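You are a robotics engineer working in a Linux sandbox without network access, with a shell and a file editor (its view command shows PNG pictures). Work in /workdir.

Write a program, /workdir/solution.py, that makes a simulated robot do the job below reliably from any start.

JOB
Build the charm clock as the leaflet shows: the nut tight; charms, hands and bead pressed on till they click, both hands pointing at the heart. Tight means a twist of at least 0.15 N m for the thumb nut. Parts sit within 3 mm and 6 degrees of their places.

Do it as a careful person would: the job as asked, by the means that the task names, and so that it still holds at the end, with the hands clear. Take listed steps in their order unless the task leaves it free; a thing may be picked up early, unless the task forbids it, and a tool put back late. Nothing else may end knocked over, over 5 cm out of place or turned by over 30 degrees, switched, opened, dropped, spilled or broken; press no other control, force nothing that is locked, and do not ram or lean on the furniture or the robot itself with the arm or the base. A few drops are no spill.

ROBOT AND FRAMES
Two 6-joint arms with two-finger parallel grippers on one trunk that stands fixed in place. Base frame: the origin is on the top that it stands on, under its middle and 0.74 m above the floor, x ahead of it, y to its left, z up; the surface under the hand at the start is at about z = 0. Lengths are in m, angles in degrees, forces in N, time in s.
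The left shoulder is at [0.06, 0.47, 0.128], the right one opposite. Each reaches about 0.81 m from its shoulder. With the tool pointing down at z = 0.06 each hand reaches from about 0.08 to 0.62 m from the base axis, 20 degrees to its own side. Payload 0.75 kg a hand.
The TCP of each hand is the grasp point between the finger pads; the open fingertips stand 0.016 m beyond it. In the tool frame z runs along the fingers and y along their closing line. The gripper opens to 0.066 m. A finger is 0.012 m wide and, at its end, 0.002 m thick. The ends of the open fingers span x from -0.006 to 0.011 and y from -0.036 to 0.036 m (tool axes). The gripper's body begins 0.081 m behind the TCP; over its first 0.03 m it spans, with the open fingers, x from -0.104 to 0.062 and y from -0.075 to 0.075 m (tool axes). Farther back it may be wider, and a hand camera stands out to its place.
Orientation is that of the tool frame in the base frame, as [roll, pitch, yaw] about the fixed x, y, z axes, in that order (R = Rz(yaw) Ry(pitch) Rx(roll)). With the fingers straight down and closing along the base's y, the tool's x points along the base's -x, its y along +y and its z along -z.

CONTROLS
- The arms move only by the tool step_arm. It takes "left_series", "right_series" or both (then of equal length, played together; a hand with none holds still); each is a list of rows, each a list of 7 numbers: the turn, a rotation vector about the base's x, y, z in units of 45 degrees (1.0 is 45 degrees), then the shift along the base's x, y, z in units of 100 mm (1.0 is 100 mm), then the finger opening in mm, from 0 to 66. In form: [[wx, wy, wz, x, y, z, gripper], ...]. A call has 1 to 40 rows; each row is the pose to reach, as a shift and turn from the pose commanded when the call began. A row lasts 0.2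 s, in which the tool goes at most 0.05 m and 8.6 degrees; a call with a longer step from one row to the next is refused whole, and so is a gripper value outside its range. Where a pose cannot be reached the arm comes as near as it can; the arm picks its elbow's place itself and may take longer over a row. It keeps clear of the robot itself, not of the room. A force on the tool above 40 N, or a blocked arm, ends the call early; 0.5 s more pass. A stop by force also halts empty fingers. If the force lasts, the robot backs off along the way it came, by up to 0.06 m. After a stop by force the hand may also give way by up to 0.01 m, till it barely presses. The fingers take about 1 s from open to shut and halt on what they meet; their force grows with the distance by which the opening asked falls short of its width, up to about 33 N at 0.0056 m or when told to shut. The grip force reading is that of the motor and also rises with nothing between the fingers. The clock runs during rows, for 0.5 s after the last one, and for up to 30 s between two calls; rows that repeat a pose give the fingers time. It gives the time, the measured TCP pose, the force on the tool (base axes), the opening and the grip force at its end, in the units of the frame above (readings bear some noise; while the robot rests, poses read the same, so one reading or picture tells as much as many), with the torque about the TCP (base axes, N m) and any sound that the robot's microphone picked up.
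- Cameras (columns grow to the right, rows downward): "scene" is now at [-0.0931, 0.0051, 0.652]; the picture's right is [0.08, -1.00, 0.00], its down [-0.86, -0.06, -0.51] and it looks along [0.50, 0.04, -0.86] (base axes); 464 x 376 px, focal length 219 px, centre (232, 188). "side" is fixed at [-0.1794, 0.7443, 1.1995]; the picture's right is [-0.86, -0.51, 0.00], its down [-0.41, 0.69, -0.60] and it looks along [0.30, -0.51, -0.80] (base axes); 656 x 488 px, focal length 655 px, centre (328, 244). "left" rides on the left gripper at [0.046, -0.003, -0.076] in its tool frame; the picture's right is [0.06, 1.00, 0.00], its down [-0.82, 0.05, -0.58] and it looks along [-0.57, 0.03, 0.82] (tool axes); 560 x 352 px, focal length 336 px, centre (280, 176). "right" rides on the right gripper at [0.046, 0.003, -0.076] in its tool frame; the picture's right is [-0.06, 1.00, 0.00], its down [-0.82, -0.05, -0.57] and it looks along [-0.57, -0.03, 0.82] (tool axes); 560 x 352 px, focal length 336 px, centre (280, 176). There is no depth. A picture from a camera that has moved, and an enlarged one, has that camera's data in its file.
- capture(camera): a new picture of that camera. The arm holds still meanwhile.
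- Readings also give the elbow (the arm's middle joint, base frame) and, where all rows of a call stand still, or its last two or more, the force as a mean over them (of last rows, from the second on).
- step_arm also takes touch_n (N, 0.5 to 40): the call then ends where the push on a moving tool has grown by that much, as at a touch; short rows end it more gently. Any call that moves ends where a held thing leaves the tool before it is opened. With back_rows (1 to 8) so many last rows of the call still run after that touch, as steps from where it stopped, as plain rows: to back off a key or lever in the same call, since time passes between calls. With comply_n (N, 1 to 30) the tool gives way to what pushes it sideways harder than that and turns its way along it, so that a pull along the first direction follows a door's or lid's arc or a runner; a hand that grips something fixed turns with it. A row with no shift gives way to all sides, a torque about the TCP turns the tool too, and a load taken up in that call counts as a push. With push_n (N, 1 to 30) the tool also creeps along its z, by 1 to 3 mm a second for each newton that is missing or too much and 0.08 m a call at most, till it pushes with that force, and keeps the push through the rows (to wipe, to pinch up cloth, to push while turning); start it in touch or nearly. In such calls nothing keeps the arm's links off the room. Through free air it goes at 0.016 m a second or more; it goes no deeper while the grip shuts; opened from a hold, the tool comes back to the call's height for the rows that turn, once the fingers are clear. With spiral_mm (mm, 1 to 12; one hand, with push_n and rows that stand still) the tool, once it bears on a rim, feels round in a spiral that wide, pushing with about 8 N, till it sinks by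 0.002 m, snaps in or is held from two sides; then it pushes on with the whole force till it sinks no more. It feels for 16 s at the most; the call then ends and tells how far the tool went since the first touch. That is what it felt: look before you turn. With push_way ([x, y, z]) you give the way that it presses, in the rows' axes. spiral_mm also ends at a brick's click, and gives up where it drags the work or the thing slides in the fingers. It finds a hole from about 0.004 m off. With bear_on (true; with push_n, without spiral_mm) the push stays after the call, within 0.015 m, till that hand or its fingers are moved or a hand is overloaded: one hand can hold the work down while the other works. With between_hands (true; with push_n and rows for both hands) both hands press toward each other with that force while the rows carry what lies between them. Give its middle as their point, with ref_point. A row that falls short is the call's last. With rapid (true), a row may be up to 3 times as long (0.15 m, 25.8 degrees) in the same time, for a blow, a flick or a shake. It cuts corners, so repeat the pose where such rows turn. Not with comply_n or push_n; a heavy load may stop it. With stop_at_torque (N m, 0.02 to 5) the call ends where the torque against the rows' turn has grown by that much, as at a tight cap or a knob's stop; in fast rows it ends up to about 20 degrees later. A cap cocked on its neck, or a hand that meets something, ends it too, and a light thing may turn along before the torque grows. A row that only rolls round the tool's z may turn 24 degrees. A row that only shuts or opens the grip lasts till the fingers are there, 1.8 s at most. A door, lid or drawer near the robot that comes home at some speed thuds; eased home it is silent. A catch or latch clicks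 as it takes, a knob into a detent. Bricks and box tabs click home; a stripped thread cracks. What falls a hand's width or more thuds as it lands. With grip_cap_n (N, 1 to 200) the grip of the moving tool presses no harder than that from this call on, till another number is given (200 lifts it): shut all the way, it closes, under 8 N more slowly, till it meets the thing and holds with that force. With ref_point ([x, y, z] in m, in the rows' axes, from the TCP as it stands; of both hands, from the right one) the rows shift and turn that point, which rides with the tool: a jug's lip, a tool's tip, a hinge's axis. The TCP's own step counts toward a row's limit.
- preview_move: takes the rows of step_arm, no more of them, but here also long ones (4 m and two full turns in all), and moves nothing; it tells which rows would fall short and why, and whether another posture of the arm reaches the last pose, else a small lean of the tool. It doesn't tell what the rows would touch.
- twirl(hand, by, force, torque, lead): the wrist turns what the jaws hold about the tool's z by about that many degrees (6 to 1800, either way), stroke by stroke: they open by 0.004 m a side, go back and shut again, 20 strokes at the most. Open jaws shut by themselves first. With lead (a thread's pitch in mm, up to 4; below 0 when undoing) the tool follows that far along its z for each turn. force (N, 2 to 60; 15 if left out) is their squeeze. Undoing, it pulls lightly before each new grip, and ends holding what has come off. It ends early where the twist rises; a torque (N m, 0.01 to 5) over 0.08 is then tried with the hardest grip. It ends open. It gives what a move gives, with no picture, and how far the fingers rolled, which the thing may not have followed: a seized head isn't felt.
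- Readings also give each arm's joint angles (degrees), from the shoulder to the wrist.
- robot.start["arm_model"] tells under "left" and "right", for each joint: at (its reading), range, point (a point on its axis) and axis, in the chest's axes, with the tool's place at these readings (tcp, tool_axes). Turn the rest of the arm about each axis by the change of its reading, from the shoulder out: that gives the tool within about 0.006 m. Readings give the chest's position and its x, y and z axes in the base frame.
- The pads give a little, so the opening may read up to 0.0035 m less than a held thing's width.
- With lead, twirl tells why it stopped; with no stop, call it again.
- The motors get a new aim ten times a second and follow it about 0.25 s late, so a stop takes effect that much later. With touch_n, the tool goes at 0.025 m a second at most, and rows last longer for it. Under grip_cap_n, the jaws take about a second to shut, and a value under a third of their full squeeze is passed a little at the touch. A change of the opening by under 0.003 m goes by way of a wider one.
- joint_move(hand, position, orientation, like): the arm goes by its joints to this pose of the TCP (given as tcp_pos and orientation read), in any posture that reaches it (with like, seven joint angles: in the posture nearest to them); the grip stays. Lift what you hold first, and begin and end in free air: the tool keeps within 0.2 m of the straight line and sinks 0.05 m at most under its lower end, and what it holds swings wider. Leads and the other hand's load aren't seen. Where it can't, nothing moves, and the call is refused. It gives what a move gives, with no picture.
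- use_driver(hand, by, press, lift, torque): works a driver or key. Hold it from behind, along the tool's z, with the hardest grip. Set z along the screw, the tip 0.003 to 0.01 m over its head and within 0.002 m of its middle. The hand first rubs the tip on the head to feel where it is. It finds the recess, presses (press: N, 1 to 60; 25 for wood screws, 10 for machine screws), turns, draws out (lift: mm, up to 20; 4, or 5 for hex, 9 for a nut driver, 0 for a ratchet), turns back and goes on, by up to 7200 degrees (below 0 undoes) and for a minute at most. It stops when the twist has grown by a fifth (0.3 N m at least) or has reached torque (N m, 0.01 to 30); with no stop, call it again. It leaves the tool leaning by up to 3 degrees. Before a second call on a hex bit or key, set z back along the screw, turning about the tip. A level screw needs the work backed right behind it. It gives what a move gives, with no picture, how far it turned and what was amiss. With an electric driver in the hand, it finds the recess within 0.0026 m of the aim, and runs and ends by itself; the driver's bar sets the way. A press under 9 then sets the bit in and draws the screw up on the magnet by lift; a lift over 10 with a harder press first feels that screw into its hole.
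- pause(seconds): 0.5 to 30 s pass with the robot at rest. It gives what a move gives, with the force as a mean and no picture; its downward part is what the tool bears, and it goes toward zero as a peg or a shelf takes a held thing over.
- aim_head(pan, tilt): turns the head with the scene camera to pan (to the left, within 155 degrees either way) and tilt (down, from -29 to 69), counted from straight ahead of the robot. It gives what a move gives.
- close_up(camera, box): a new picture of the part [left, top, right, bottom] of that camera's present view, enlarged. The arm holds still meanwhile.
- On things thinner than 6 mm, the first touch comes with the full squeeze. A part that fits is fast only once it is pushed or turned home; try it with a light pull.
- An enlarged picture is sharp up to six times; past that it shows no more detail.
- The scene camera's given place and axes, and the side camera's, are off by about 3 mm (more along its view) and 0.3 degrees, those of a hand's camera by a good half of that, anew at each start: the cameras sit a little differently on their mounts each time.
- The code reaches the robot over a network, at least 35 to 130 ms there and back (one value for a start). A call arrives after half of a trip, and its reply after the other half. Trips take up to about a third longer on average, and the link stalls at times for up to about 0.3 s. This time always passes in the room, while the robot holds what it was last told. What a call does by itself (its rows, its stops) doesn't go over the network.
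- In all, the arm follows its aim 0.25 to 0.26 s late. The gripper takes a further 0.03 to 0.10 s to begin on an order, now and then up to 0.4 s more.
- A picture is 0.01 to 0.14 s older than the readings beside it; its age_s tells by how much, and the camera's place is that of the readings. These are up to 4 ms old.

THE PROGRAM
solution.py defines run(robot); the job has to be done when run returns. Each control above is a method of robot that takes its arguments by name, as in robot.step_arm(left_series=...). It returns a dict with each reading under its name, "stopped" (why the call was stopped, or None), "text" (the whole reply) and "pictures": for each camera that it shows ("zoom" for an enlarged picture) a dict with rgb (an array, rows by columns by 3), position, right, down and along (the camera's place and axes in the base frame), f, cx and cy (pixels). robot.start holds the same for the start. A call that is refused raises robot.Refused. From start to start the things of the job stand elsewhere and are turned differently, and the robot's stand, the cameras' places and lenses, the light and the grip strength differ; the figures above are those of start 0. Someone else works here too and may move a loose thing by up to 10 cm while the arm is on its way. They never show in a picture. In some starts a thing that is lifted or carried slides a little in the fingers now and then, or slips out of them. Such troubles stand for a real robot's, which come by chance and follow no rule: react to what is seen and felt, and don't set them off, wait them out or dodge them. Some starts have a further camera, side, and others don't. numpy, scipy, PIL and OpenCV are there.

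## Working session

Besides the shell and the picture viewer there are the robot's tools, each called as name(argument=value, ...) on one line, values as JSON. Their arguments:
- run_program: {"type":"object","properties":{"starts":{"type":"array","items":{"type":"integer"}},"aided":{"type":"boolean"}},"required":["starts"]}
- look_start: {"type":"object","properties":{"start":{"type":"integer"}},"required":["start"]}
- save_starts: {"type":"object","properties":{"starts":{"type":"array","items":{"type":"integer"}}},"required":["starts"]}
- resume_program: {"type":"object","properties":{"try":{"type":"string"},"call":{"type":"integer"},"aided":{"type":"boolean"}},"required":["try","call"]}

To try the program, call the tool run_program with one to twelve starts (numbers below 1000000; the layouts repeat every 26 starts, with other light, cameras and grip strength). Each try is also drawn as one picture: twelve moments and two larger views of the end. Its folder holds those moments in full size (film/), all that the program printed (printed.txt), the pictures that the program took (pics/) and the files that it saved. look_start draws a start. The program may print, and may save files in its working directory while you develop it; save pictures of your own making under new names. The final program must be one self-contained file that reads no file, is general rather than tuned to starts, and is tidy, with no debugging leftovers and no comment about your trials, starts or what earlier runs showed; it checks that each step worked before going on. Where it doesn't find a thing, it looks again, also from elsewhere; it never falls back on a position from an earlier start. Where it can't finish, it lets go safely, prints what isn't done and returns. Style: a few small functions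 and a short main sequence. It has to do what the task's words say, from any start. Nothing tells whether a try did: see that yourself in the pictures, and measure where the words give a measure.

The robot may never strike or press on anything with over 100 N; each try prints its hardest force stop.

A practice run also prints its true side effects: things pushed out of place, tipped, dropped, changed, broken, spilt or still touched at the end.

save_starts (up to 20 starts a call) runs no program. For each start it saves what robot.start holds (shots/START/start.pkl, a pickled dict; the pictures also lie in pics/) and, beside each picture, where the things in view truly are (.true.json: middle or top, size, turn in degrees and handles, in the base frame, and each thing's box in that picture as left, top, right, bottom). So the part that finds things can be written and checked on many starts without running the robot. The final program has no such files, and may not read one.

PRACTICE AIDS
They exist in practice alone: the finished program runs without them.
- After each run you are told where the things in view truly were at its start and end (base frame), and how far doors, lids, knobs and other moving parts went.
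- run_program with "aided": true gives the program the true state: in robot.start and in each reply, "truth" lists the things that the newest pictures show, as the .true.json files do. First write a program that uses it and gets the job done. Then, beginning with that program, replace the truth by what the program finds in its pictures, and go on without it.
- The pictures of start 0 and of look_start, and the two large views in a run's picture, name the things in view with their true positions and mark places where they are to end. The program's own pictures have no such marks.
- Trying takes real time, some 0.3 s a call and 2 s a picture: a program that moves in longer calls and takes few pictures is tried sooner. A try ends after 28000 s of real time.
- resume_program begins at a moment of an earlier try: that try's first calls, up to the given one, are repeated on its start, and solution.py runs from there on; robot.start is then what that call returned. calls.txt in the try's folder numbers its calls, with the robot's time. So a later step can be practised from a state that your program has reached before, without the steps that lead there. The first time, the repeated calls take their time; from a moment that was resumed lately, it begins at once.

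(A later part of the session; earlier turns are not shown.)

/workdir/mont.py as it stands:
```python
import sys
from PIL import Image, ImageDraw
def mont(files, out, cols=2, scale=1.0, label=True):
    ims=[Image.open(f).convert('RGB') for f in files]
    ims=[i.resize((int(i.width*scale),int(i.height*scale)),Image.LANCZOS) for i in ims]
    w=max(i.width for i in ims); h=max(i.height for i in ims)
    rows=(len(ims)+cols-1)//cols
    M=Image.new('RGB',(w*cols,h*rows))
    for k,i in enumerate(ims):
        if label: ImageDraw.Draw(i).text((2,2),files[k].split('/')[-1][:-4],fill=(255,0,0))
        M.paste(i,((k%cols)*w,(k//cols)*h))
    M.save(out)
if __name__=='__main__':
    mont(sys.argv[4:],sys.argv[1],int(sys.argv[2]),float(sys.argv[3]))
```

View /tmp/m.png

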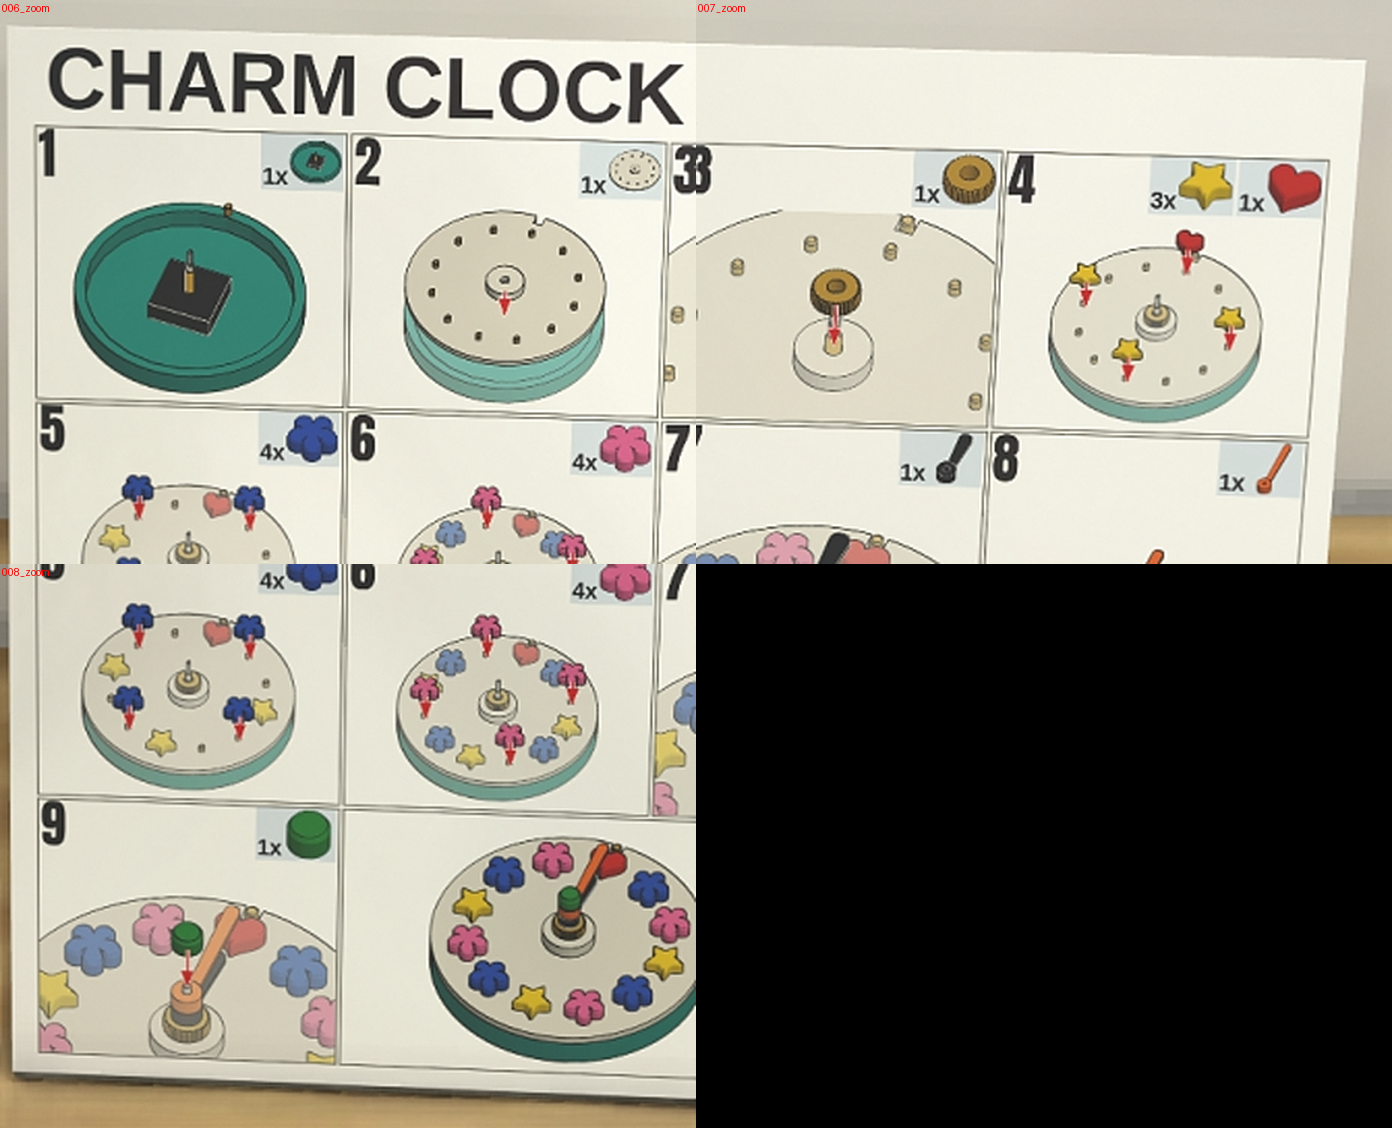

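View /tmp/m2.png

```text
The path /tmp/m2.png does not exist. Please provide a valid path.
```

```bash
cd /workdir; P=runs/005_start0/pics; python3 mont.py /tmp/m.png 1 2 $P/009_zoom.png; python3 mont.py /tmp/m2.png 2 1 $P/011_left.png $P/01[2-7]_zoom.png
```

```text
(no output)
```

View /tmp/m.png

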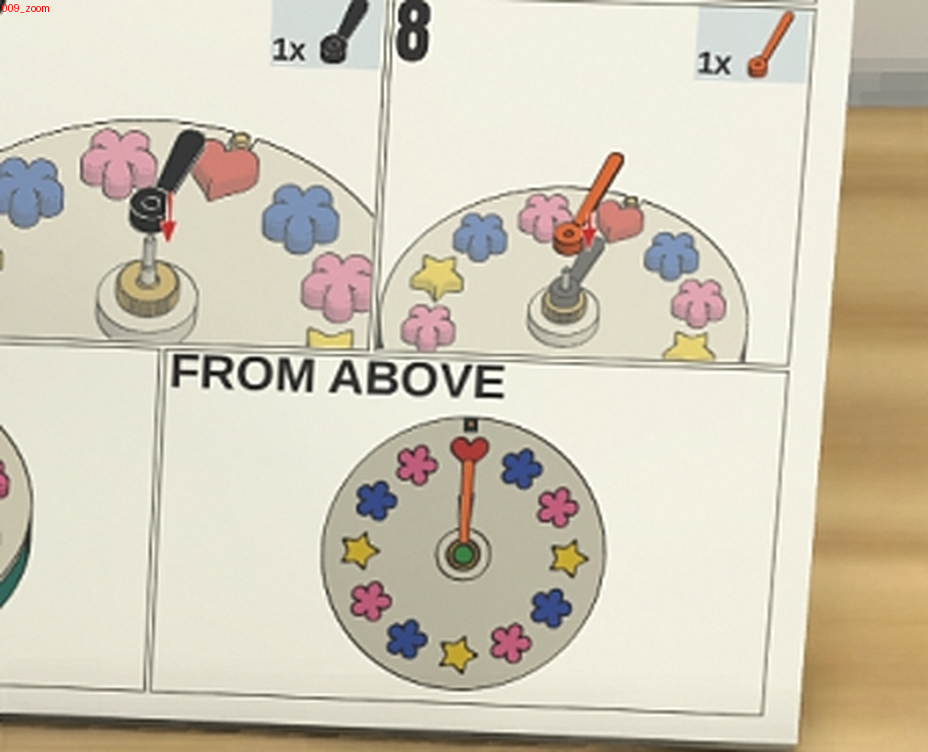

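View /tmp/m2.png

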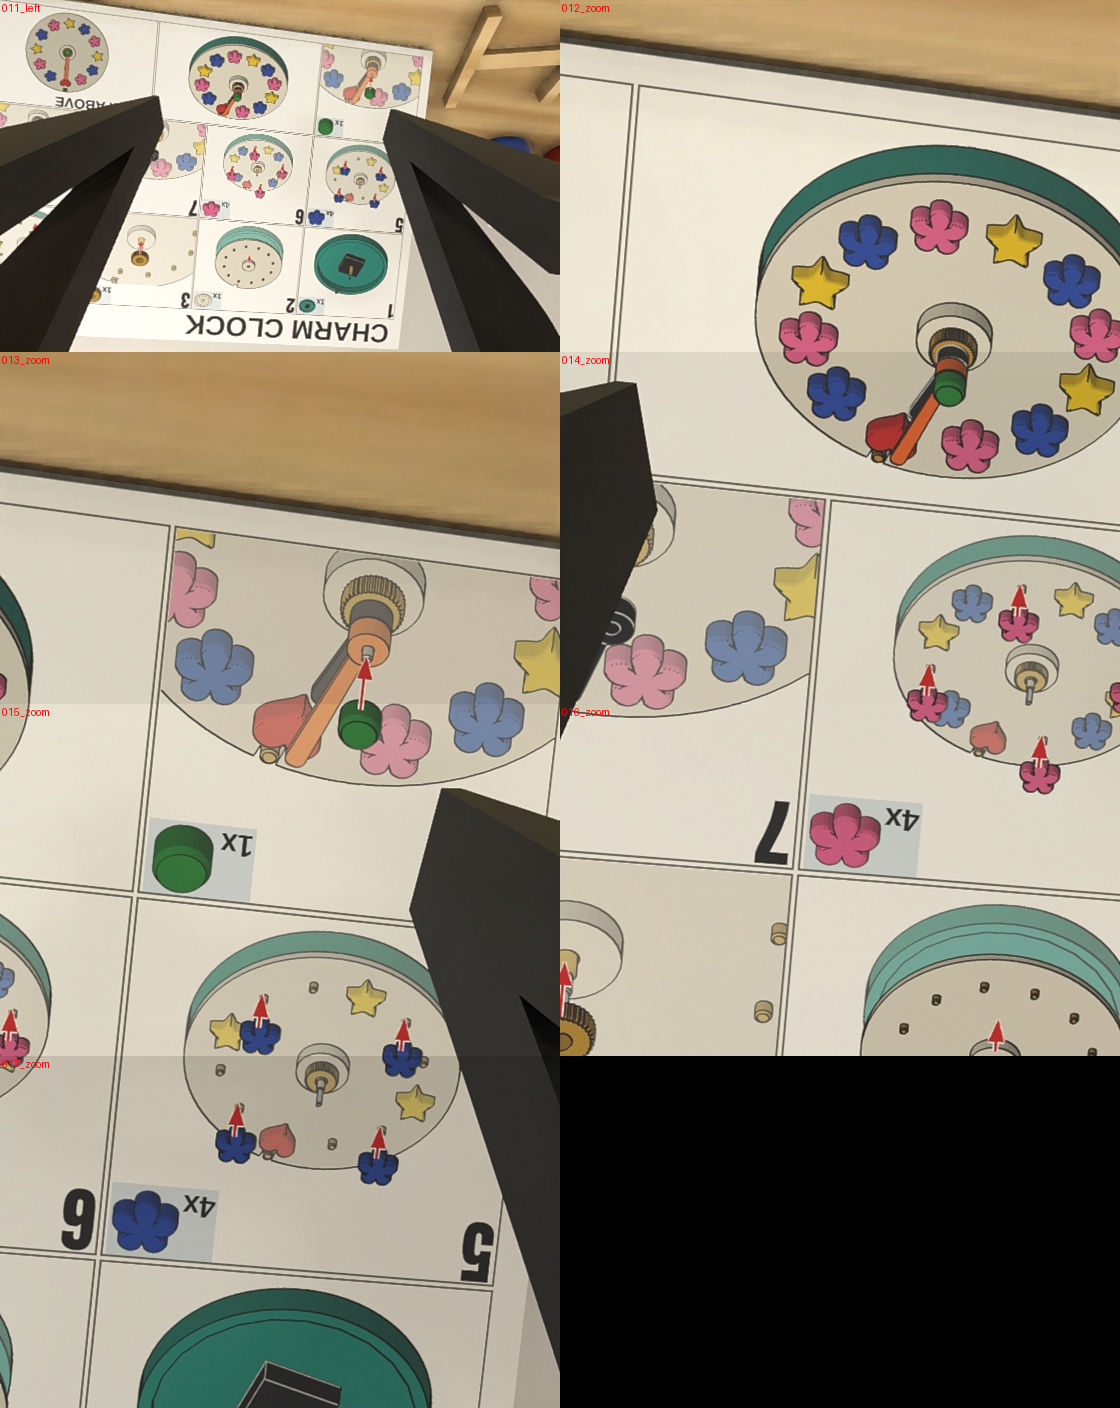

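```bash
cd /workdir; cat > lay.py <<'EOF'
import json,glob,pickle,numpy as np
from PIL import Image
allp={}
for s in range(26):
    th={}
    for f in glob.glob(f'shots/{s}/pics/*.true.json'):
        for t in json.load(open(f))['things']:
            th[(t['name'],tuple(t['centre']))]=t
    d=pickle.load(open(f'shots/{s}/start.pkl','rb'))
    print(s, list(d['pictures']), len(th), d['left_tcp_pos'], d['right_tcp_pos'], round(d['pictures']['scene']['f']), round(d['pictures']['left']['f']))
    print('    ', '; '.join(f"{t['name']} {t['centre']} {t['yaw']}" for t in th.values() if 'charm' not in t['name']))
    for t in th.values(): allp.setdefault(t['name'],[]).append(t['centre']+t['size'])
for k,v in allp.items():
    v=np.array(v); print(k,len(v),v.min(0),v.max(0))
EOF
python3 lay.py; python3 mont.py /tmp/m.png 4 0.85 $(for s in 2 3 4 5 6 7 8 9 10 11 12 13; do echo shots/$s/pics/000_scene.png; done)
```

```text
0 ['scene', 'right', 'left', 'side'] 16 [0.3487, 0.0504, 0.2212] [0.3814, -0.3582, 0.2733] 219 336
     clock case [0.332, 0.007, 0.037] -88.0; clock dial [0.426, 0.399, 0.008] 109.0; thumb nut [0.11, 0.134, 0.005] 129.0; hour hand [0.168, 0.091, 0.005] 10.0
1 ['scene', 'right', 'left', 'side'] 16 [0.3448, 0.0716, 0.2225] [0.3579, -0.2804, 0.2247] 173 336
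     clock case [0.281, 0.035, 0.037] -165.0; clock dial [0.271, 0.45, 0.016] 83.0; hour hand [0.15, 0.278, 0.005] -19.0; minute hand [0.033, 0.26, 0.004] 12.0
2 ['scene', 'right', 'left', 'side'] 16 [0.3967, 0.4696, 0.2828] [0.3083, -0.2816, 0.2882] 222 336
     clock case [0.343, -0.039, 0.037] -89.0; clock dial [0.265, 0.302, 0.016] 104.0; thumb nut [0.245, -0.267, 0.005] 166.0; hour hand [0.172, 0.076, 0.005] 16.0
3 ['scene', 'right', 'left', 'side'] 16 [0.3481, 0.0547, 0.2223] [0.3234, -0.2651, 0.2813] 180 336
     clock case [0.205, -0.023, 0.037] -88.0; clock dial [0.343, 0.289, 0.02] 6.0; thumb nut [0.111, 0.172, 0.005] -151.0; hour hand [0.17, 0.193, 0.005] -8.0
4 ['scene', 'right', 'left', 'side'] 16 [0.3474, 0.0608, 0.2228] [0.3442, -0.2359, 0.2244] 182 336
     clock case [0.336, 0.017, 0.037] -86.0; clock dial [0.49, 0.285, 0.024] 132.0; thumb nut [0.254, 0.157, 0.005] 71.0; hour hand [0.273, 0.223, 0.005] 32.0
5 ['scene', 'right', 'left', 'side'] 16 [0.3501, 0.0442, 0.2215] [0.3614, -0.2082, 0.2232] 218 336
     clock case [0.339, -0.013, 0.037] -91.0; clock dial [0.291, 0.347, 0.017] 84.0; thumb nut [0.177, 0.126, 0.005] -35.0; hour hand [0.225, 0.252, 0.005] -30.0
6 ['scene', 'right', 'left', 'side'] 16 [0.344, 0.0763, 0.2218] [0.3505, -0.2934, 0.2881] 220 336
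     clock case [0.343, -0.015, 0.037] -95.0; clock dial [0.435, 0.365, 0.02] 63.0; thumb nut [0.489, 0.101, 0.005] 152.0; hour hand [0.194, 0.191, 0.005] 31.0
7 ['scene', 'right', 'left', 'side'] 16 [0.321, 0.1461, 0.224] [0.3309, -0.1233, 0.2618] 186 336
     clock case [0.272, 0.102, 0.037] 120.0; clock dial [0.376, 0.402, 0.016] -70.0; thumb nut [0.458, 0.007, 0.005] 42.0; hour hand [0.184, 0.32, 0.005] -13.0
8 ['scene', 'right', 'left', 'side'] 16 [0.3327, 0.1154, 0.2234] [0.3182, -0.1526, 0.2679] 203 336
     clock case [0.437, 0.002, 0.037] 5.0; clock dial [0.218, 0.298, 0.013] 74.0; thumb nut [0.199, 0.062, 0.005] -160.0; minute hand [0.317, 0.228, 0.004] -10.0
9 ['scene', 'right', 'left', 'side'] 16 [0.2893, 0.0185, 0.2449] [0.2946, -0.195, 0.2772] 212 336
     clock case [0.342, -0.05, 0.037] -93.0; clock dial [0.378, 0.291, 0.014] 19.0; thumb nut [0.512, 0.085, 0.005] -152.0; hour hand [0.222, 0.161, 0.005] -23.0
10 ['scene', 'right', 'left', 'side'] 16 [0.3438, 0.0761, 0.223] [0.2943, -0.1956, 0.3083] 226 336
     clock case [0.236, -0.007, 0.037] -16.0; clock dial [0.499, 0.275, 0.021] 55.0; thumb nut [0.407, 0.289, 0.005] -147.0; hour hand [0.179, 0.176, 0.005] -23.0
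11 ['scene', 'right', 'left', 'side'] 16 [0.3499, 0.0385, 0.2211] [0.3264, -0.2601, 0.2238] 197 336
     clock case [0.335, -0.003, 0.037] -100.0; clock dial [0.244, 0.305, 0.014] -24.0; thumb nut [0.517, -0.105, 0.005] -151.0; hour hand [0.214, 0.158, 0.005] 24.0
12 ['scene', 'right', 'left', 'side'] 16 [0.2689, 0.1049, 0.2818] [0.3585, -0.2128, 0.2229] 239 336
     clock case [0.326, 0.03, 0.037] -85.0; clock dial [0.184, 0.283, 0.021] -3.0; thumb nut [0.409, 0.191, 0.005] -55.0; centre bead [0.345, -0.17, 0.006] -119.0
13 ['scene', 'right', 'left', 'side'] 16 [0.327, 0.1313, 0.2233] [0.3048, -0.1772, 0.2816] 193 336
     clock case [0.228, 0.03, 0.037] 88.0; clock dial [0.225, 0.335, 0.016] 1.0; thumb nut [0.051, 0.29, 0.005] 136.0; hour hand [0.221, 0.209, 0.005] -35.0
14 ['scene', 'right', 'left', 'side'] 16 [0.341, 0.0888, 0.2548] [0.3068, -0.1744, 0.2662] 203 336
     clock case [0.256, 0.006, 0.037] -98.0; clock dial [0.127, 0.287, 0.014] -176.0; thumb nut [0.403, 0.014, 0.005] 147.0; hour hand [0.1, 0.146, 0.005] -35.0
15 ['scene', 'right', 'left', 'side'] 16 [0.288, 0.0013, 0.2213] [0.3013, -0.2901, 0.3272] 217 336
     clock case [0.336, -0.042, 0.037] -94.0; clock dial [0.204, 0.269, 0.013] 28.0; thumb nut [0.473, 0.129, 0.005] -68.0; hour hand [0.154, 0.115, 0.005] 39.0
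16 ['scene', 'right', 'left', 'side'] 16 [0.3952, 0.4695, 0.2036] [0.3732, -0.4258, 0.3136] 184 336
     clock case [0.308, -0.083, 0.037] -95.0; clock dial [0.222, 0.274, 0.014] 82.0; thumb nut [0.139, -0.026, 0.005] 23.0; hour hand [0.12, 0.074, 0.005] 3.0
17 ['scene', 'right', 'left', 'side'] 16 [0.3432, 0.0775, 0.2216] [0.3259, -0.2606, 0.279] 174 336
     clock case [0.366, -0.049, 0.037] -88.0; clock dial [0.391, 0.29, 0.024] -115.0; thumb nut [0.189, 0.231, 0.005] -48.0; hour hand [0.239, 0.108, 0.005] -37.0
18 ['scene', 'right', 'left', 'side'] 16 [0.3824, 0.4081, 0.2651] [0.3955, -0.4695, 0.2034] 226 336
     clock case [0.183, 0.202, 0.037] -154.0; clock dial [0.297, 0.591, 0.016] -169.0; thumb nut [0.43, 0.29, 0.005] 151.0; hour hand [0.379, 0.297, 0.005] -16.0
19 ['scene', 'right', 'left', 'side'] 16 [0.3342, 0.1112, 0.2431] [0.3006, -0.1848, 0.2679] 198 336
     clock case [0.268, 0.018, 0.037] -91.0; clock dial [0.349, 0.412, 0.016] -168.0; thumb nut [0.273, 0.15, 0.005] -176.0; hour hand [0.2, 0.194, 0.005] -32.0
20 ['scene', 'right', 'left', 'side'] 16 [0.3509, 0.0402, 0.2245] [0.3636, -0.2041, 0.2232] 186 336
     clock case [0.395, -0.015, 0.037] -91.0; clock dial [0.314, 0.274, 0.022] 122.0; thumb nut [0.47, 0.358, 0.005] 85.0; hour hand [0.257, 0.086, 0.005] 29.0
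21 ['scene', 'right', 'left', 'side'] 16 [0.346, 0.0661, 0.2223] [0.3245, -0.2634, 0.2757] 221 336
     clock case [0.199, 0.023, 0.037] 63.0; clock dial [0.483, 0.37, 0.018] 35.0; thumb nut [0.252, -0.243, 0.005] 104.0; hour hand [0.225, 0.208, 0.005] 28.0
22 ['scene', 'right', 'left', 'side'] 16 [0.3501, 0.043, 0.2216] [0.3271, -0.32, 0.3131] 206 336
     clock case [0.321, -0.059, 0.037] -86.0; clock dial [0.29, 0.363, 0.01] -134.0; thumb nut [0.361, 0.208, 0.005] -42.0; hour hand [0.151, 0.058, 0.005] 21.0
23 ['scene', 'right', 'left', 'side'] 16 [0.3485, 0.0501, 0.2217] [0.289, -0.2033, 0.2768] 177 336
     clock case [0.406, -0.024, 0.037] -93.0; clock dial [0.182, 0.261, 0.014] 59.0; thumb nut [0.553, 0.163, 0.005] 0.0; hour hand [0.322, 0.19, 0.005] 36.0
24 ['scene', 'right', 'left', 'side'] 16 [0.3344, 0.11, 0.223] [0.3688, -0.1941, 0.2238] 226 336
     clock case [0.31, 0.071, 0.037] 88.0; clock dial [0.325, 0.422, 0.018] -59.0; thumb nut [0.467, 0.003, 0.005] -49.0; hour hand [0.108, 0.184, 0.005] -4.0
25 ['scene', 'right', 'left', 'side'] 16 [0.3422, 0.0852, 0.257] [0.3449, -0.2342, 0.2599] 174 336
     clock case [0.34, -0.023, 0.037] -83.0; clock dial [0.211, 0.275, 0.013] -172.0; thumb nut [0.34, 0.121, 0.005] 110.0; minute hand [0.321, 0.292, 0.004] 0.0
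clock case 26 [ 0.183 -0.083  0.037  0.2    0.2    0.074] [0.437 0.202 0.037 0.2   0.2   0.074]
clock dial 26 [0.127 0.261 0.008 0.2   0.2   0.016] [0.499 0.591 0.024 0.2   0.2   0.016]
thumb nut 25 [ 0.051 -0.267  0.005  0.024  0.024  0.009] [0.553 0.358 0.005 0.024 0.024 0.009]
flower charm 208 [ 0.034 -0.526  0.006  0.028  0.028  0.012] [0.574 0.108 0.006 0.028 0.028 0.012]
star charm 78 [ 0.025 -0.395  0.006  0.027  0.028  0.012] [0.566 0.015 0.006 0.027 0.028 0.012]
heart charm 26 [ 0.037 -0.508  0.006  0.026  0.023  0.012] [ 0.418 -0.18   0.006  0.026  0.023  0.012]
hour hand 23 [0.1   0.058 0.005 0.016 0.054 0.009] [0.379 0.32  0.005 0.016 0.054 0.009]
minute hand 3 [0.033 0.228 0.004 0.016 0.078 0.009] [0.321 0.292 0.004 0.016 0.078 0.009]
centre bead 1 [ 0.345 -0.17   0.006  0.016  0.016  0.012] [ 0.345 -0.17   0.006  0.016  0.016  0.012]
```

View /tmp/m.png

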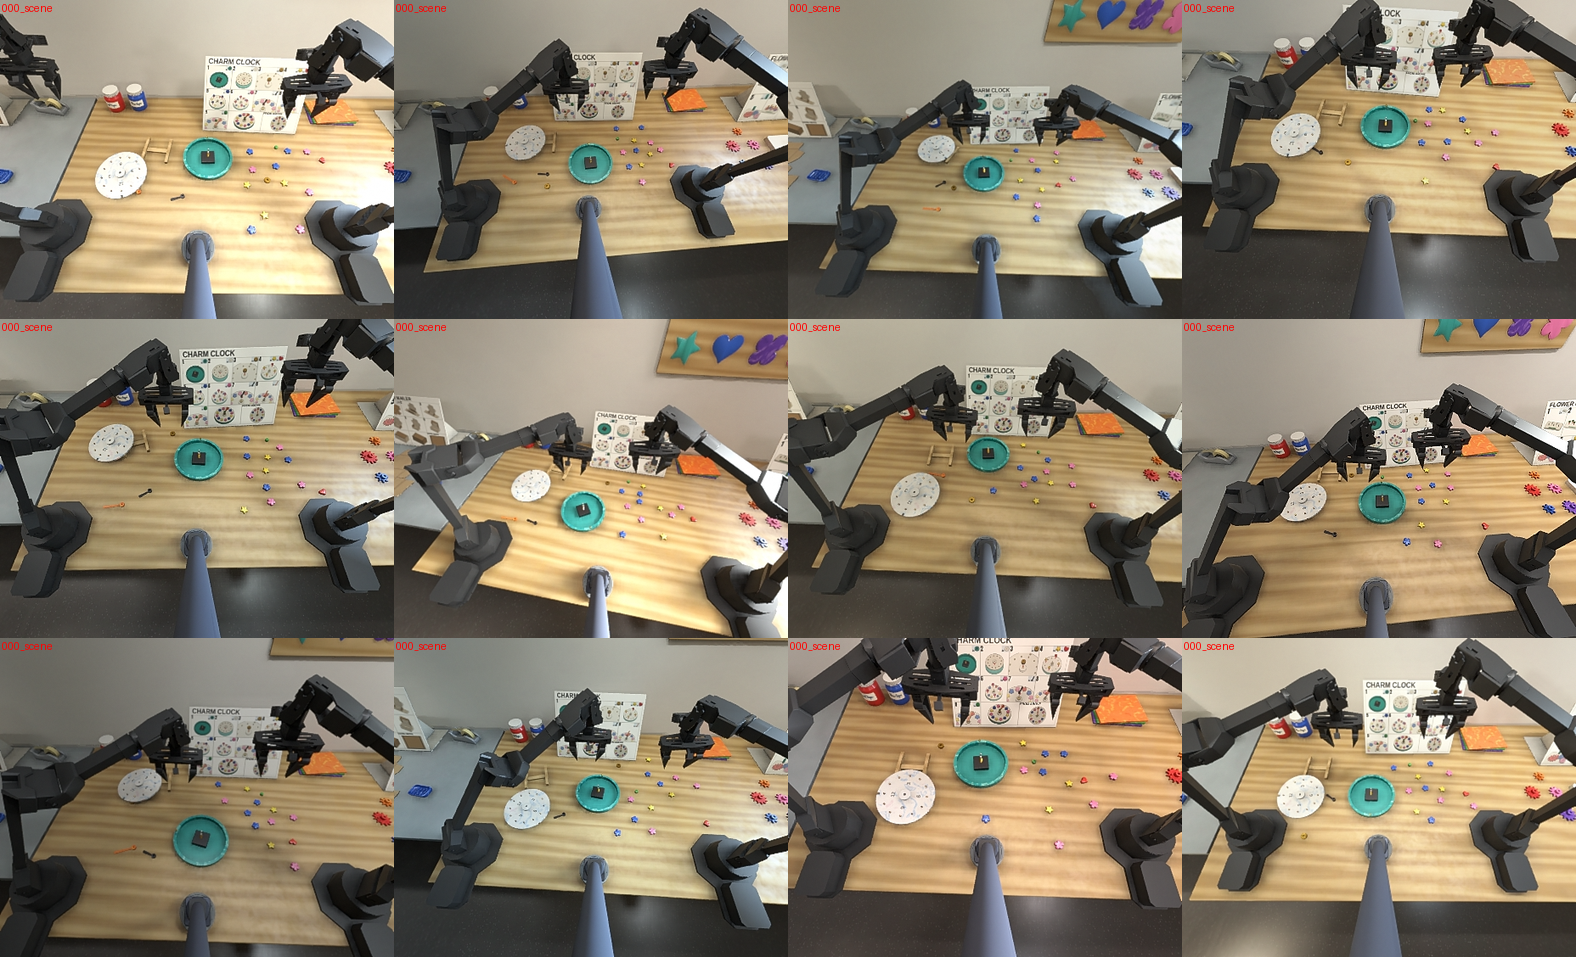

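```bash
cd /workdir; cat > lay2.py <<'EOF'
import json,glob,pickle,numpy as np
from PIL import Image
fs=[]
for s in range(26):
    T=json.load(open(f'shots/{s}/pics/000_side.true.json'))['things']
    for t in T:
        if t['name']=='clock dial':
            print(s,t)
            b=t['box']; cx,cy=(b[0]+b[2])//2,(b[1]+b[3])//2
            d=pickle.load(open(f'shots/{s}/start.pkl','rb'))
            Image.fromarray(d['pictures']['side']['rgb']).crop((cx-85,cy-85,cx+85,cy+85)).save(f'/tmp/d{s}.png'); fs.append(f'/tmp/d{s}.png')
from mont import mont
mont(fs,'/tmp/m.png',7,1.3)
EOF
python3 lay2.py
```

```text
0 {'name': 'clock dial', 'centre': [0.426, 0.399, 0.008], 'size': [0.2, 0.2, 0.016], 'yaw': 109.0, 'tilt': 0, 'foot_top_z': [0.0, 0.016], 'box': [108, 312, 209, 403]}
1 {'name': 'clock dial', 'centre': [0.271, 0.45, 0.016], 'size': [0.2, 0.2, 0.016], 'yaw': 83.0, 'tilt': 5, 'foot_top_z': [-0.003, 0.035], 'box': [91, 299, 176, 389]}
2 {'name': 'clock dial', 'centre': [0.265, 0.302, 0.016], 'size': [0.2, 0.2, 0.016], 'yaw': 104.0, 'tilt': 5, 'foot_top_z': [-0.003, 0.036], 'box': [201, 373, 323, 466]}
3 {'name': 'clock dial', 'centre': [0.343, 0.289, 0.02], 'size': [0.2, 0.2, 0.016], 'yaw': 6.0, 'tilt': 7, 'foot_top_z': [-0.002, 0.041], 'box': [173, 64, 285, 141]}
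4 {'name': 'clock dial', 'centre': [0.49, 0.285, 0.024], 'size': [0.2, 0.2, 0.016], 'yaw': 132.0, 'tilt': 0, 'foot_top_z': [0.016, 0.032], 'box': [333, 109, 416, 151]}
5 {'name': 'clock dial', 'centre': [0.291, 0.347, 0.017], 'size': [0.2, 0.2, 0.016], 'yaw': 84.0, 'tilt': 5, 'foot_top_z': [-0.001, 0.036], 'box': [85, 176, 191, 241]}
6 {'name': 'clock dial', 'centre': [0.435, 0.365, 0.02], 'size': [0.2, 0.2, 0.016], 'yaw': 63.0, 'tilt': 7, 'foot_top_z': [-0.005, 0.044], 'box': [478, 99, 580, 168]}
7 {'name': 'clock dial', 'centre': [0.376, 0.402, 0.016], 'size': [0.2, 0.2, 0.016], 'yaw': -70.0, 'tilt': 5, 'foot_top_z': [-0.003, 0.036], 'box': [253, 106, 322, 157]}
8 {'name': 'clock dial', 'centre': [0.218, 0.298, 0.013], 'size': [0.2, 0.2, 0.016], 'yaw': 74.0, 'tilt': 3, 'foot_top_z': [-0.002, 0.029], 'box': [335, 114, 427, 163]}
9 {'name': 'clock dial', 'centre': [0.378, 0.291, 0.014], 'size': [0.2, 0.2, 0.016], 'yaw': 19.0, 'tilt': 4, 'foot_top_z': [-0.001, 0.03], 'box': [437, 107, 530, 182]}
10 {'name': 'clock dial', 'centre': [0.499, 0.275, 0.021], 'size': [0.2, 0.2, 0.016], 'yaw': 55.0, 'tilt': 7, 'foot_top_z': [-0.004, 0.045], 'box': [297, 118, 381, 154]}
11 {'name': 'clock dial', 'centre': [0.244, 0.305, 0.014], 'size': [0.2, 0.2, 0.016], 'yaw': -24.0, 'tilt': 3, 'foot_top_z': [-0.001, 0.028], 'box': [94, 311, 190, 415]}
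12 {'name': 'clock dial', 'centre': [0.184, 0.283, 0.021], 'size': [0.2, 0.2, 0.016], 'yaw': -3.0, 'tilt': 3, 'foot_top_z': [0.008, 0.034], 'box': [196, 315, 289, 416]}
13 {'name': 'clock dial', 'centre': [0.225, 0.335, 0.016], 'size': [0.2, 0.2, 0.016], 'yaw': 1.0, 'tilt': 5, 'foot_top_z': [0.0, 0.033], 'box': [149, 334, 276, 452]}
14 {'name': 'clock dial', 'centre': [0.127, 0.287, 0.014], 'size': [0.2, 0.2, 0.016], 'yaw': -176.0, 'tilt': 3, 'foot_top_z': [-0.002, 0.03], 'box': [115, 340, 249, 462]}
15 {'name': 'clock dial', 'centre': [0.204, 0.269, 0.013], 'size': [0.2, 0.2, 0.016], 'yaw': 28.0, 'tilt': 3, 'foot_top_z': [-0.001, 0.028], 'box': [189, 339, 296, 438]}
16 {'name': 'clock dial', 'centre': [0.222, 0.274, 0.014], 'size': [0.2, 0.2, 0.016], 'yaw': 82.0, 'tilt': 3, 'foot_top_z': [-0.001, 0.028], 'box': [85, 345, 220, 457]}
17 {'name': 'clock dial', 'centre': [0.391, 0.29, 0.024], 'size': [0.2, 0.2, 0.016], 'yaw': -115.0, 'tilt': 0, 'foot_top_z': [0.016, 0.032], 'box': [133, 300, 243, 391]}
18 {'name': 'clock dial', 'centre': [0.297, 0.591, 0.016], 'size': [0.2, 0.2, 0.016], 'yaw': -169.0, 'tilt': 5, 'foot_top_z': [-0.002, 0.035], 'box': [103, 153, 178, 206]}
19 {'name': 'clock dial', 'centre': [0.349, 0.412, 0.016], 'size': [0.2, 0.2, 0.016], 'yaw': -168.0, 'tilt': 5, 'foot_top_z': [-0.002, 0.034], 'box': [158, 80, 254, 144]}
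20 {'name': 'clock dial', 'centre': [0.314, 0.274, 0.022], 'size': [0.2, 0.2, 0.016], 'yaw': 122.0, 'tilt': 4, 'foot_top_z': [0.005, 0.04], 'box': [387, 102, 478, 171]}
21 {'name': 'clock dial', 'centre': [0.483, 0.37, 0.018], 'size': [0.2, 0.2, 0.016], 'yaw': 35.0, 'tilt': 5, 'foot_top_z': [-0.004, 0.039], 'box': [275, 139, 347, 173]}
22 {'name': 'clock dial', 'centre': [0.29, 0.363, 0.01], 'size': [0.2, 0.2, 0.016], 'yaw': -134.0, 'tilt': 1, 'foot_top_z': [0.0, 0.02], 'box': [23, 336, 152, 443]}
23 {'name': 'clock dial', 'centre': [0.182, 0.261, 0.014], 'size': [0.2, 0.2, 0.016], 'yaw': 59.0, 'tilt': 4, 'foot_top_z': [-0.001, 0.03], 'box': [165, 155, 259, 201]}
24 {'name': 'clock dial', 'centre': [0.325, 0.422, 0.018], 'size': [0.2, 0.2, 0.016], 'yaw': -59.0, 'tilt': 6, 'foot_top_z': [-0.004, 0.039], 'box': [116, 94, 217, 167]}
25 {'name': 'clock dial', 'centre': [0.211, 0.275, 0.013], 'size': [0.2, 0.2, 0.016], 'yaw': -172.0, 'tilt': 3, 'foot_top_z': [-0.001, 0.027], 'box': [175, 98, 263, 148]}
```

View /tmp/m.png

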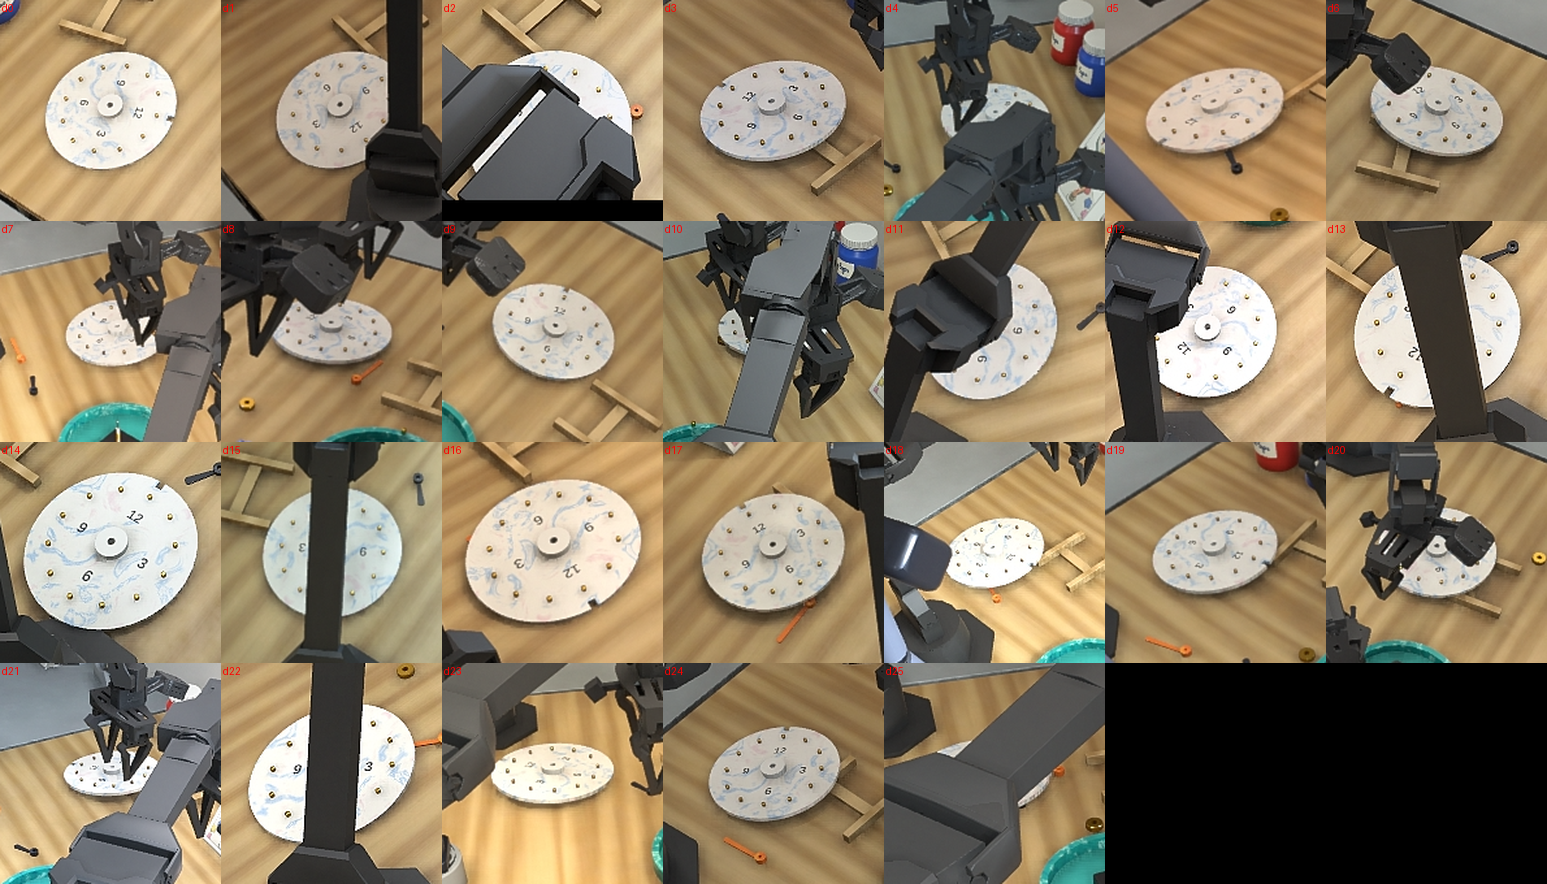

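```bash
mkdir -p /workdir/dev; cd /workdir; cat > dev/base.py <<'EOF'
import numpy as np, pickle, os, sys, time
from scipy.spatial.transform import Rotation as Rot
np.set_printoptions(precision=4, suppress=True, linewidth=160)
SH={'left':np.array([0.06,0.47,0.128]),'right':np.array([0.06,-0.47,0.128])}
def proj(c, p):
    d = np.array(p) - c['position']
    z = d @ c['along']
    return np.stack([c['cx'] + c['f']*(d@c['right'])/z, c['cy'] + c['f']*(d@c['down'])/z],-1)
def down(yaw, tilt=0):
    return Rot.from_euler('z', yaw, degrees=True)*Rot.from_euler('y', -tilt, degrees=True)*Rot.from_euler('xyz',[180,0,180],degrees=True)
class Log:
    def __init__(s, robot):
        s.robot=robot; s.last=robot.start; s.log=[]; s.start=robot.start; s.Refused=robot.Refused; s.n=0
    def __getattr__(s, name):
        def f(**kw):
            s.n+=1
            r=getattr(s.robot,name)(**kw)
            if 'left_tcp_pos' in r: s.last=r
            e={k:v for k,v in r.items() if k!='pictures'}
            e['pictures']={k:{a:b for a,b in v.items() if a!='rgb'} for k,v in r.get('pictures',{}).items()}
            s.log.append((s.n,name,kw,e,{k:v for k,v in s.last.items() if k not in('pictures','text','truth')}))
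            return r
        return f
    def save(s): pickle.dump(s.log,open('log.pkl','wb'))
class Arm:
    def __init__(s, robot, h):
        s.robot, s.h = robot, h; s.g=robot.last[h+'_width']*1000; s.g=min(66,s.g)
    @property
    def p(s): return np.array(s.robot.last[s.h+'_tcp_pos'])
    @property
    def R(s): return Rot.from_euler('xyz', s.robot.last[s.h+'_orientation'], degrees=True)
    def rel(s, d, w=(0,0,0), g=None, step=0.04, hold=1, say=True, **kw):
        g = s.g if g is None else g
        d=np.array(d,float); w=np.array(w,float)
        n = int(max(1, np.ceil(np.linalg.norm(d)/step), np.ceil(np.degrees(np.linalg.norm(w))/8)))
        rows = [list(np.degrees(w)/45*i/n)+list(d*10*i/n)+[g] for i in range(1,n+1)]
        r = s.robot.step_arm(**{s.h+'_series': rows+[rows[-1]]*hold}, **kw)
        s.g=g
        if say: s.say(r)
        return r
    def say(s,r):
        h=s.h
        print(s.robot.n, h, 't',r['t'], r[h+'_tcp_pos'], r[h+'_orientation'], 'F',r[h+'_wrist_force'],'T',r[h+'_wrist_torque'],'w',r[h+'_width'],r[h+'_grasp_force'], r['stopped'], {k:v for k,v in r.items() if not k.startswith(('left','right','chest','head')) and k not in('t','text','pictures','stopped','truth')})
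    def go(s, p, R, g=None, it=1, **kw):
        for i in range(it):
            r=s.rel(np.array(p)-s.p, (R*s.R.inv()).as_rotvec(), g, **kw)
        return r
    def cam(s): return s.robot.capture(camera=s.h)['pictures'][s.h]
def zoom(robot, cam, c, p, z):
    u=proj(c,p); H,W=c['rgb'].shape[:2]; w,h=W/z,H/z
    x=int(np.clip(u[0]-w/2,0,W-w)); y=int(np.clip(u[1]-h/2,0,H-h))
    return robot.close_up(camera=cam, box=[x,y,int(x+w),int(y+h)])['pictures']['zoom']
def viewpose(target, yaw, tilt, dist, v=110):
    R=down(yaw,tilt)
    ray=np.array([-0.57,0,0.82])+ (v-176)/336*np.array([-0.82,0,-0.57]); ray/=np.linalg.norm(ray)
    return np.array(target)-R.apply(np.array([0.046,0,-0.076])+dist*ray), R
EOF
cat > dev/e1.py <<'EOF'
def run(robot):
    print(os.getcwd(), os.path.exists('/workdir/dev/base.py'), os.cpu_count())
    robot=Log(robot)
    L,R=Arm(robot,'left'),Arm(robot,'right')
    R.go([0.30,-0.45,0.2], down(0))
    dial=[0.426,0.399,0.006]
    L.go([0.3,0.4,0.2],down(0))
    for yaw,tilt,dist in [(0,0,0.3),(0,-25,0.3),(0,25,0.25),(60,0,0.28),(-60,0,0.28),(-120,0,0.28),(-150,25,0.28),(-90,25,0.25),(0,0,0.2)]:
        L.go(*viewpose(dial,yaw,tilt,dist),it=2)
        c=L.cam()
        zoom(robot,'left',c,dial,1.8)
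    zoom(robot,'left',c,dial,4)
    L.go([0.3,0.35,0.1],down(0),it=2)
    for ax in range(3):
        for sg in (1,-1,1):
            for i in range(6):
                d=np.zeros(3); d[ax]=sg*0.001
                r=L.rel(d,hold=0)
    print(r['text'])
    robot.save()
EOF
cat dev/base.py dev/e1.py > solution.py
```

```text
(no output)
```

run_program(starts=[0])

```text
start 0: the program ran to its end; ended at 77 s after 95 calls; force stops 0; side effects: none; picture: runs/006_start0/film.png
truly, at the start (base frame, m): clock case middle [0.332, 0.007, 0.037], turned -88.0 degrees; clock dial middle [0.426, 0.399, 0.008], turned 109.0 degrees; thumb nut middle [0.11, 0.134, 0.005], turned 129.0 degrees; flower charm middle [0.274, -0.132, 0.006], turned -31.0 degrees; star charm middle [0.235, -0.249, 0.006], turned 113.0 degrees; flower charm middle [0.163, -0.308, 0.006], turned -154.0 degrees; heart charm middle [0.281, -0.312, 0.006], turned -57.0 degrees; flower charm middle [0.284, -0.19, 0.006], turned -45.0 degrees; flower charm middle [0.288, -0.255, 0.006], turned -20.0 degrees; star charm middle [0.364, -0.326, 0.006], turned 6.0 degrees; flower charm middle [0.29, -0.405, 0.006], turned 88.0 degrees; flower charm middle [0.344, -0.188, 0.006], turned -57.0 degrees; star charm middle [0.449, -0.269, 0.006], turned -176.0 degrees; flower charm middle [0.461, -0.342, 0.006], turned -176.0 degrees; flower charm middle [0.525, -0.309, 0.006], turned 111.0 degrees; hour hand middle [0.168, 0.091, 0.005], turned 10.0 degrees
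truly, at the end (base frame, m): clock case middle [0.332, 0.007, 0.037], turned -88.0 degrees; clock dial middle [0.426, 0.399, 0.008], turned 109.0 degrees; thumb nut middle [0.11, 0.134, 0.005], turned 129.0 degrees; flower charm middle [0.274, -0.132, 0.006], turned -31.0 degrees; star charm middle [0.235, -0.249, 0.006], turned 113.0 degrees; flower charm middle [0.163, -0.308, 0.006], turned -154.0 degrees; heart charm middle [0.281, -0.312, 0.006], turned -57.0 degrees; flower charm middle [0.284, -0.19, 0.006], turned -45.0 degrees; flower charm middle [0.288, -0.255, 0.006], turned -20.0 degrees; star charm middle [0.364, -0.326, 0.006], turned 6.0 degrees; flower charm middle [0.29, -0.405, 0.006], turned 88.0 degrees; flower charm middle [0.344, -0.188, 0.006], turned -57.0 degrees; star charm middle [0.449, -0.269, 0.006], turned -176.0 degrees; flower charm middle [0.461, -0.342, 0.006], turned -176.0 degrees; flower charm middle [0.525, -0.309, 0.006], turned 111.0 degrees; hour hand middle [0.168, 0.091, 0.005], turned 10.0 degrees
179.8, -0.3, -179.9] F [-0.2, 0.3, -1.3] T [-0.04, -0.09, 0.0] w 0.0661 0.0 None {}
83 left t 68.0 [0.3024, 0.3568, 0.1002] [179.8, -0.3, -179.9] F [-0.1, -0.6, -2.5] T [-0.05, -0.12, -0.01] w 0.0661 0.0 None {}
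84 left t 68.8 [0.3025, 0.3567, 0.1004] [179.8, -0.3, -179.9] F [0.2, 0.8, -1.2] T [-0.01, 0.01, -0.01] w 0.0661 0.1 None {}
85 left t 69.5 [0.3025, 0.3564, 0.1005] [179.8, -0.3, -179.8] F [1.2, 0.0, -0.3] T [0.05, 0.11, 0.03] w 0.0661 0.1 None {}
86 left t 70.2 [0.3029, 0.3559, 0.1006] [179.9, -0.1, -179.8] F [0.7, 0.7, 1.4] T [0.05, 0.11, 0.02] w 0.0661 0.0 None {}
87 left t 71.0 [0.3033, 0.3556, 0.1005] [180.0, 0.1, -179.8] F [1.0, -0.8, 0.6] T [0.02, 0.13, 0.01] w 0.0661 0.1 None {}
88 left t 71.7 [0.3043, 0.3553, 0.1005] [-179.9, 0.3, -179.8] F [0.8, -1.4, 0.6] T [0.05, 0.1, -0.02] w 0.0661 0.0 None {}
89 left t 72.5 [0.3044, 0.3552, 0.0996] [-179.8, 0.5, -179.8] F [1.8, -1.4, 1.4] T [0.0, 0.12, -0.02] w 0.0661 0.0 None {}
90 left t 73.2 [0.3043, 0.3552, 0.0995] [-179.8, 0.5, -179.8] F [0.5, -0.6, -0.2] T [-0.01, -0.03, 0.01] w 0.0661 0.1 None {}
91 left t 73.9 [0.3043, 0.3553, 0.0996] [-179.8, 0.4, -179.8] F [-0.3, 0.2, -1.7] T [-0.05, -0.1, 0.0] w 0.0661 0.2 None {}
92 left t 74.7 [0.3037, 0.3557, 0.0998] [-179.9, 0.3, -179.8] F [1.3, -0.5, -1.6] T [-0.02, -0.1, 0.0] w 0.0661 0.0 None {}
93 left t 75.4 [0.3037, 0.3558, 0.0999] [-179.9, 0.3, -179.8] F [1.7, -0.6, -0.5] T [-0.05, -0.11, 0.0] w 0.0661 0.1 None {}
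94 left t 76.2 [0.3024, 0.3559, 0.1] [179.9, -0.1, -179.8] F [0.0, 0.3, -1.0] T [-0.05, -0.11, -0.01] w 0.0661 0.0 None {}
95 left t 76.9 [0.302, 0.3564, 0.1007] [179.9, -0.1, -179.8] F [-0.5, -0.4, -2.3] T [-0.05, -0.11, 0.02] w 0.0661 0.0 None {}
t: 76.9
left_tcp_pos: [0.302, 0.3564, 0.1007]
left_orientation: [179.9, -0.1, -179.8]
left_wrist_force: [-0.5, -0.4, -2.3]
left_wrist_torque: [-0.05, -0.11, 0.02]
left_width: 0.0661
left_grasp_force: 0.0
left_joint angles: [25.2, -11.3, 0.0, 127.8, 0.0, 63.8, 25.3]
left_elbow: [0.0591, 0.4693, 0.4313]
right_tcp_pos: [0.2956, -0.4506, 0.2019]
right_orientation: [179.8, 0.0, -180.0]
right_wrist_force: [0.0, -0.5, -0.1]
right_wrist_torque: [-0.02, 0.01, 0.05]
right_width: 0.066
right_grasp_force: 0.0
right_joint angles: [4.5, -23.0, 0.0, 117.9, 0.2, 85.1, 4.5]
right_elbow: [-0.0007, -0.4715, 0.4263]
left joints allow a turn about the tool's z of: [200.0, -150.0]
chest position: [0.0001, -0.0001, 0.1279]
chest axes: [[1.0, 0.0, 0.0], [0.0, 1.0, 0.0], [0.0, 0.0, 1.0]]
head pan, tilt: [4.3, 59.6]
```

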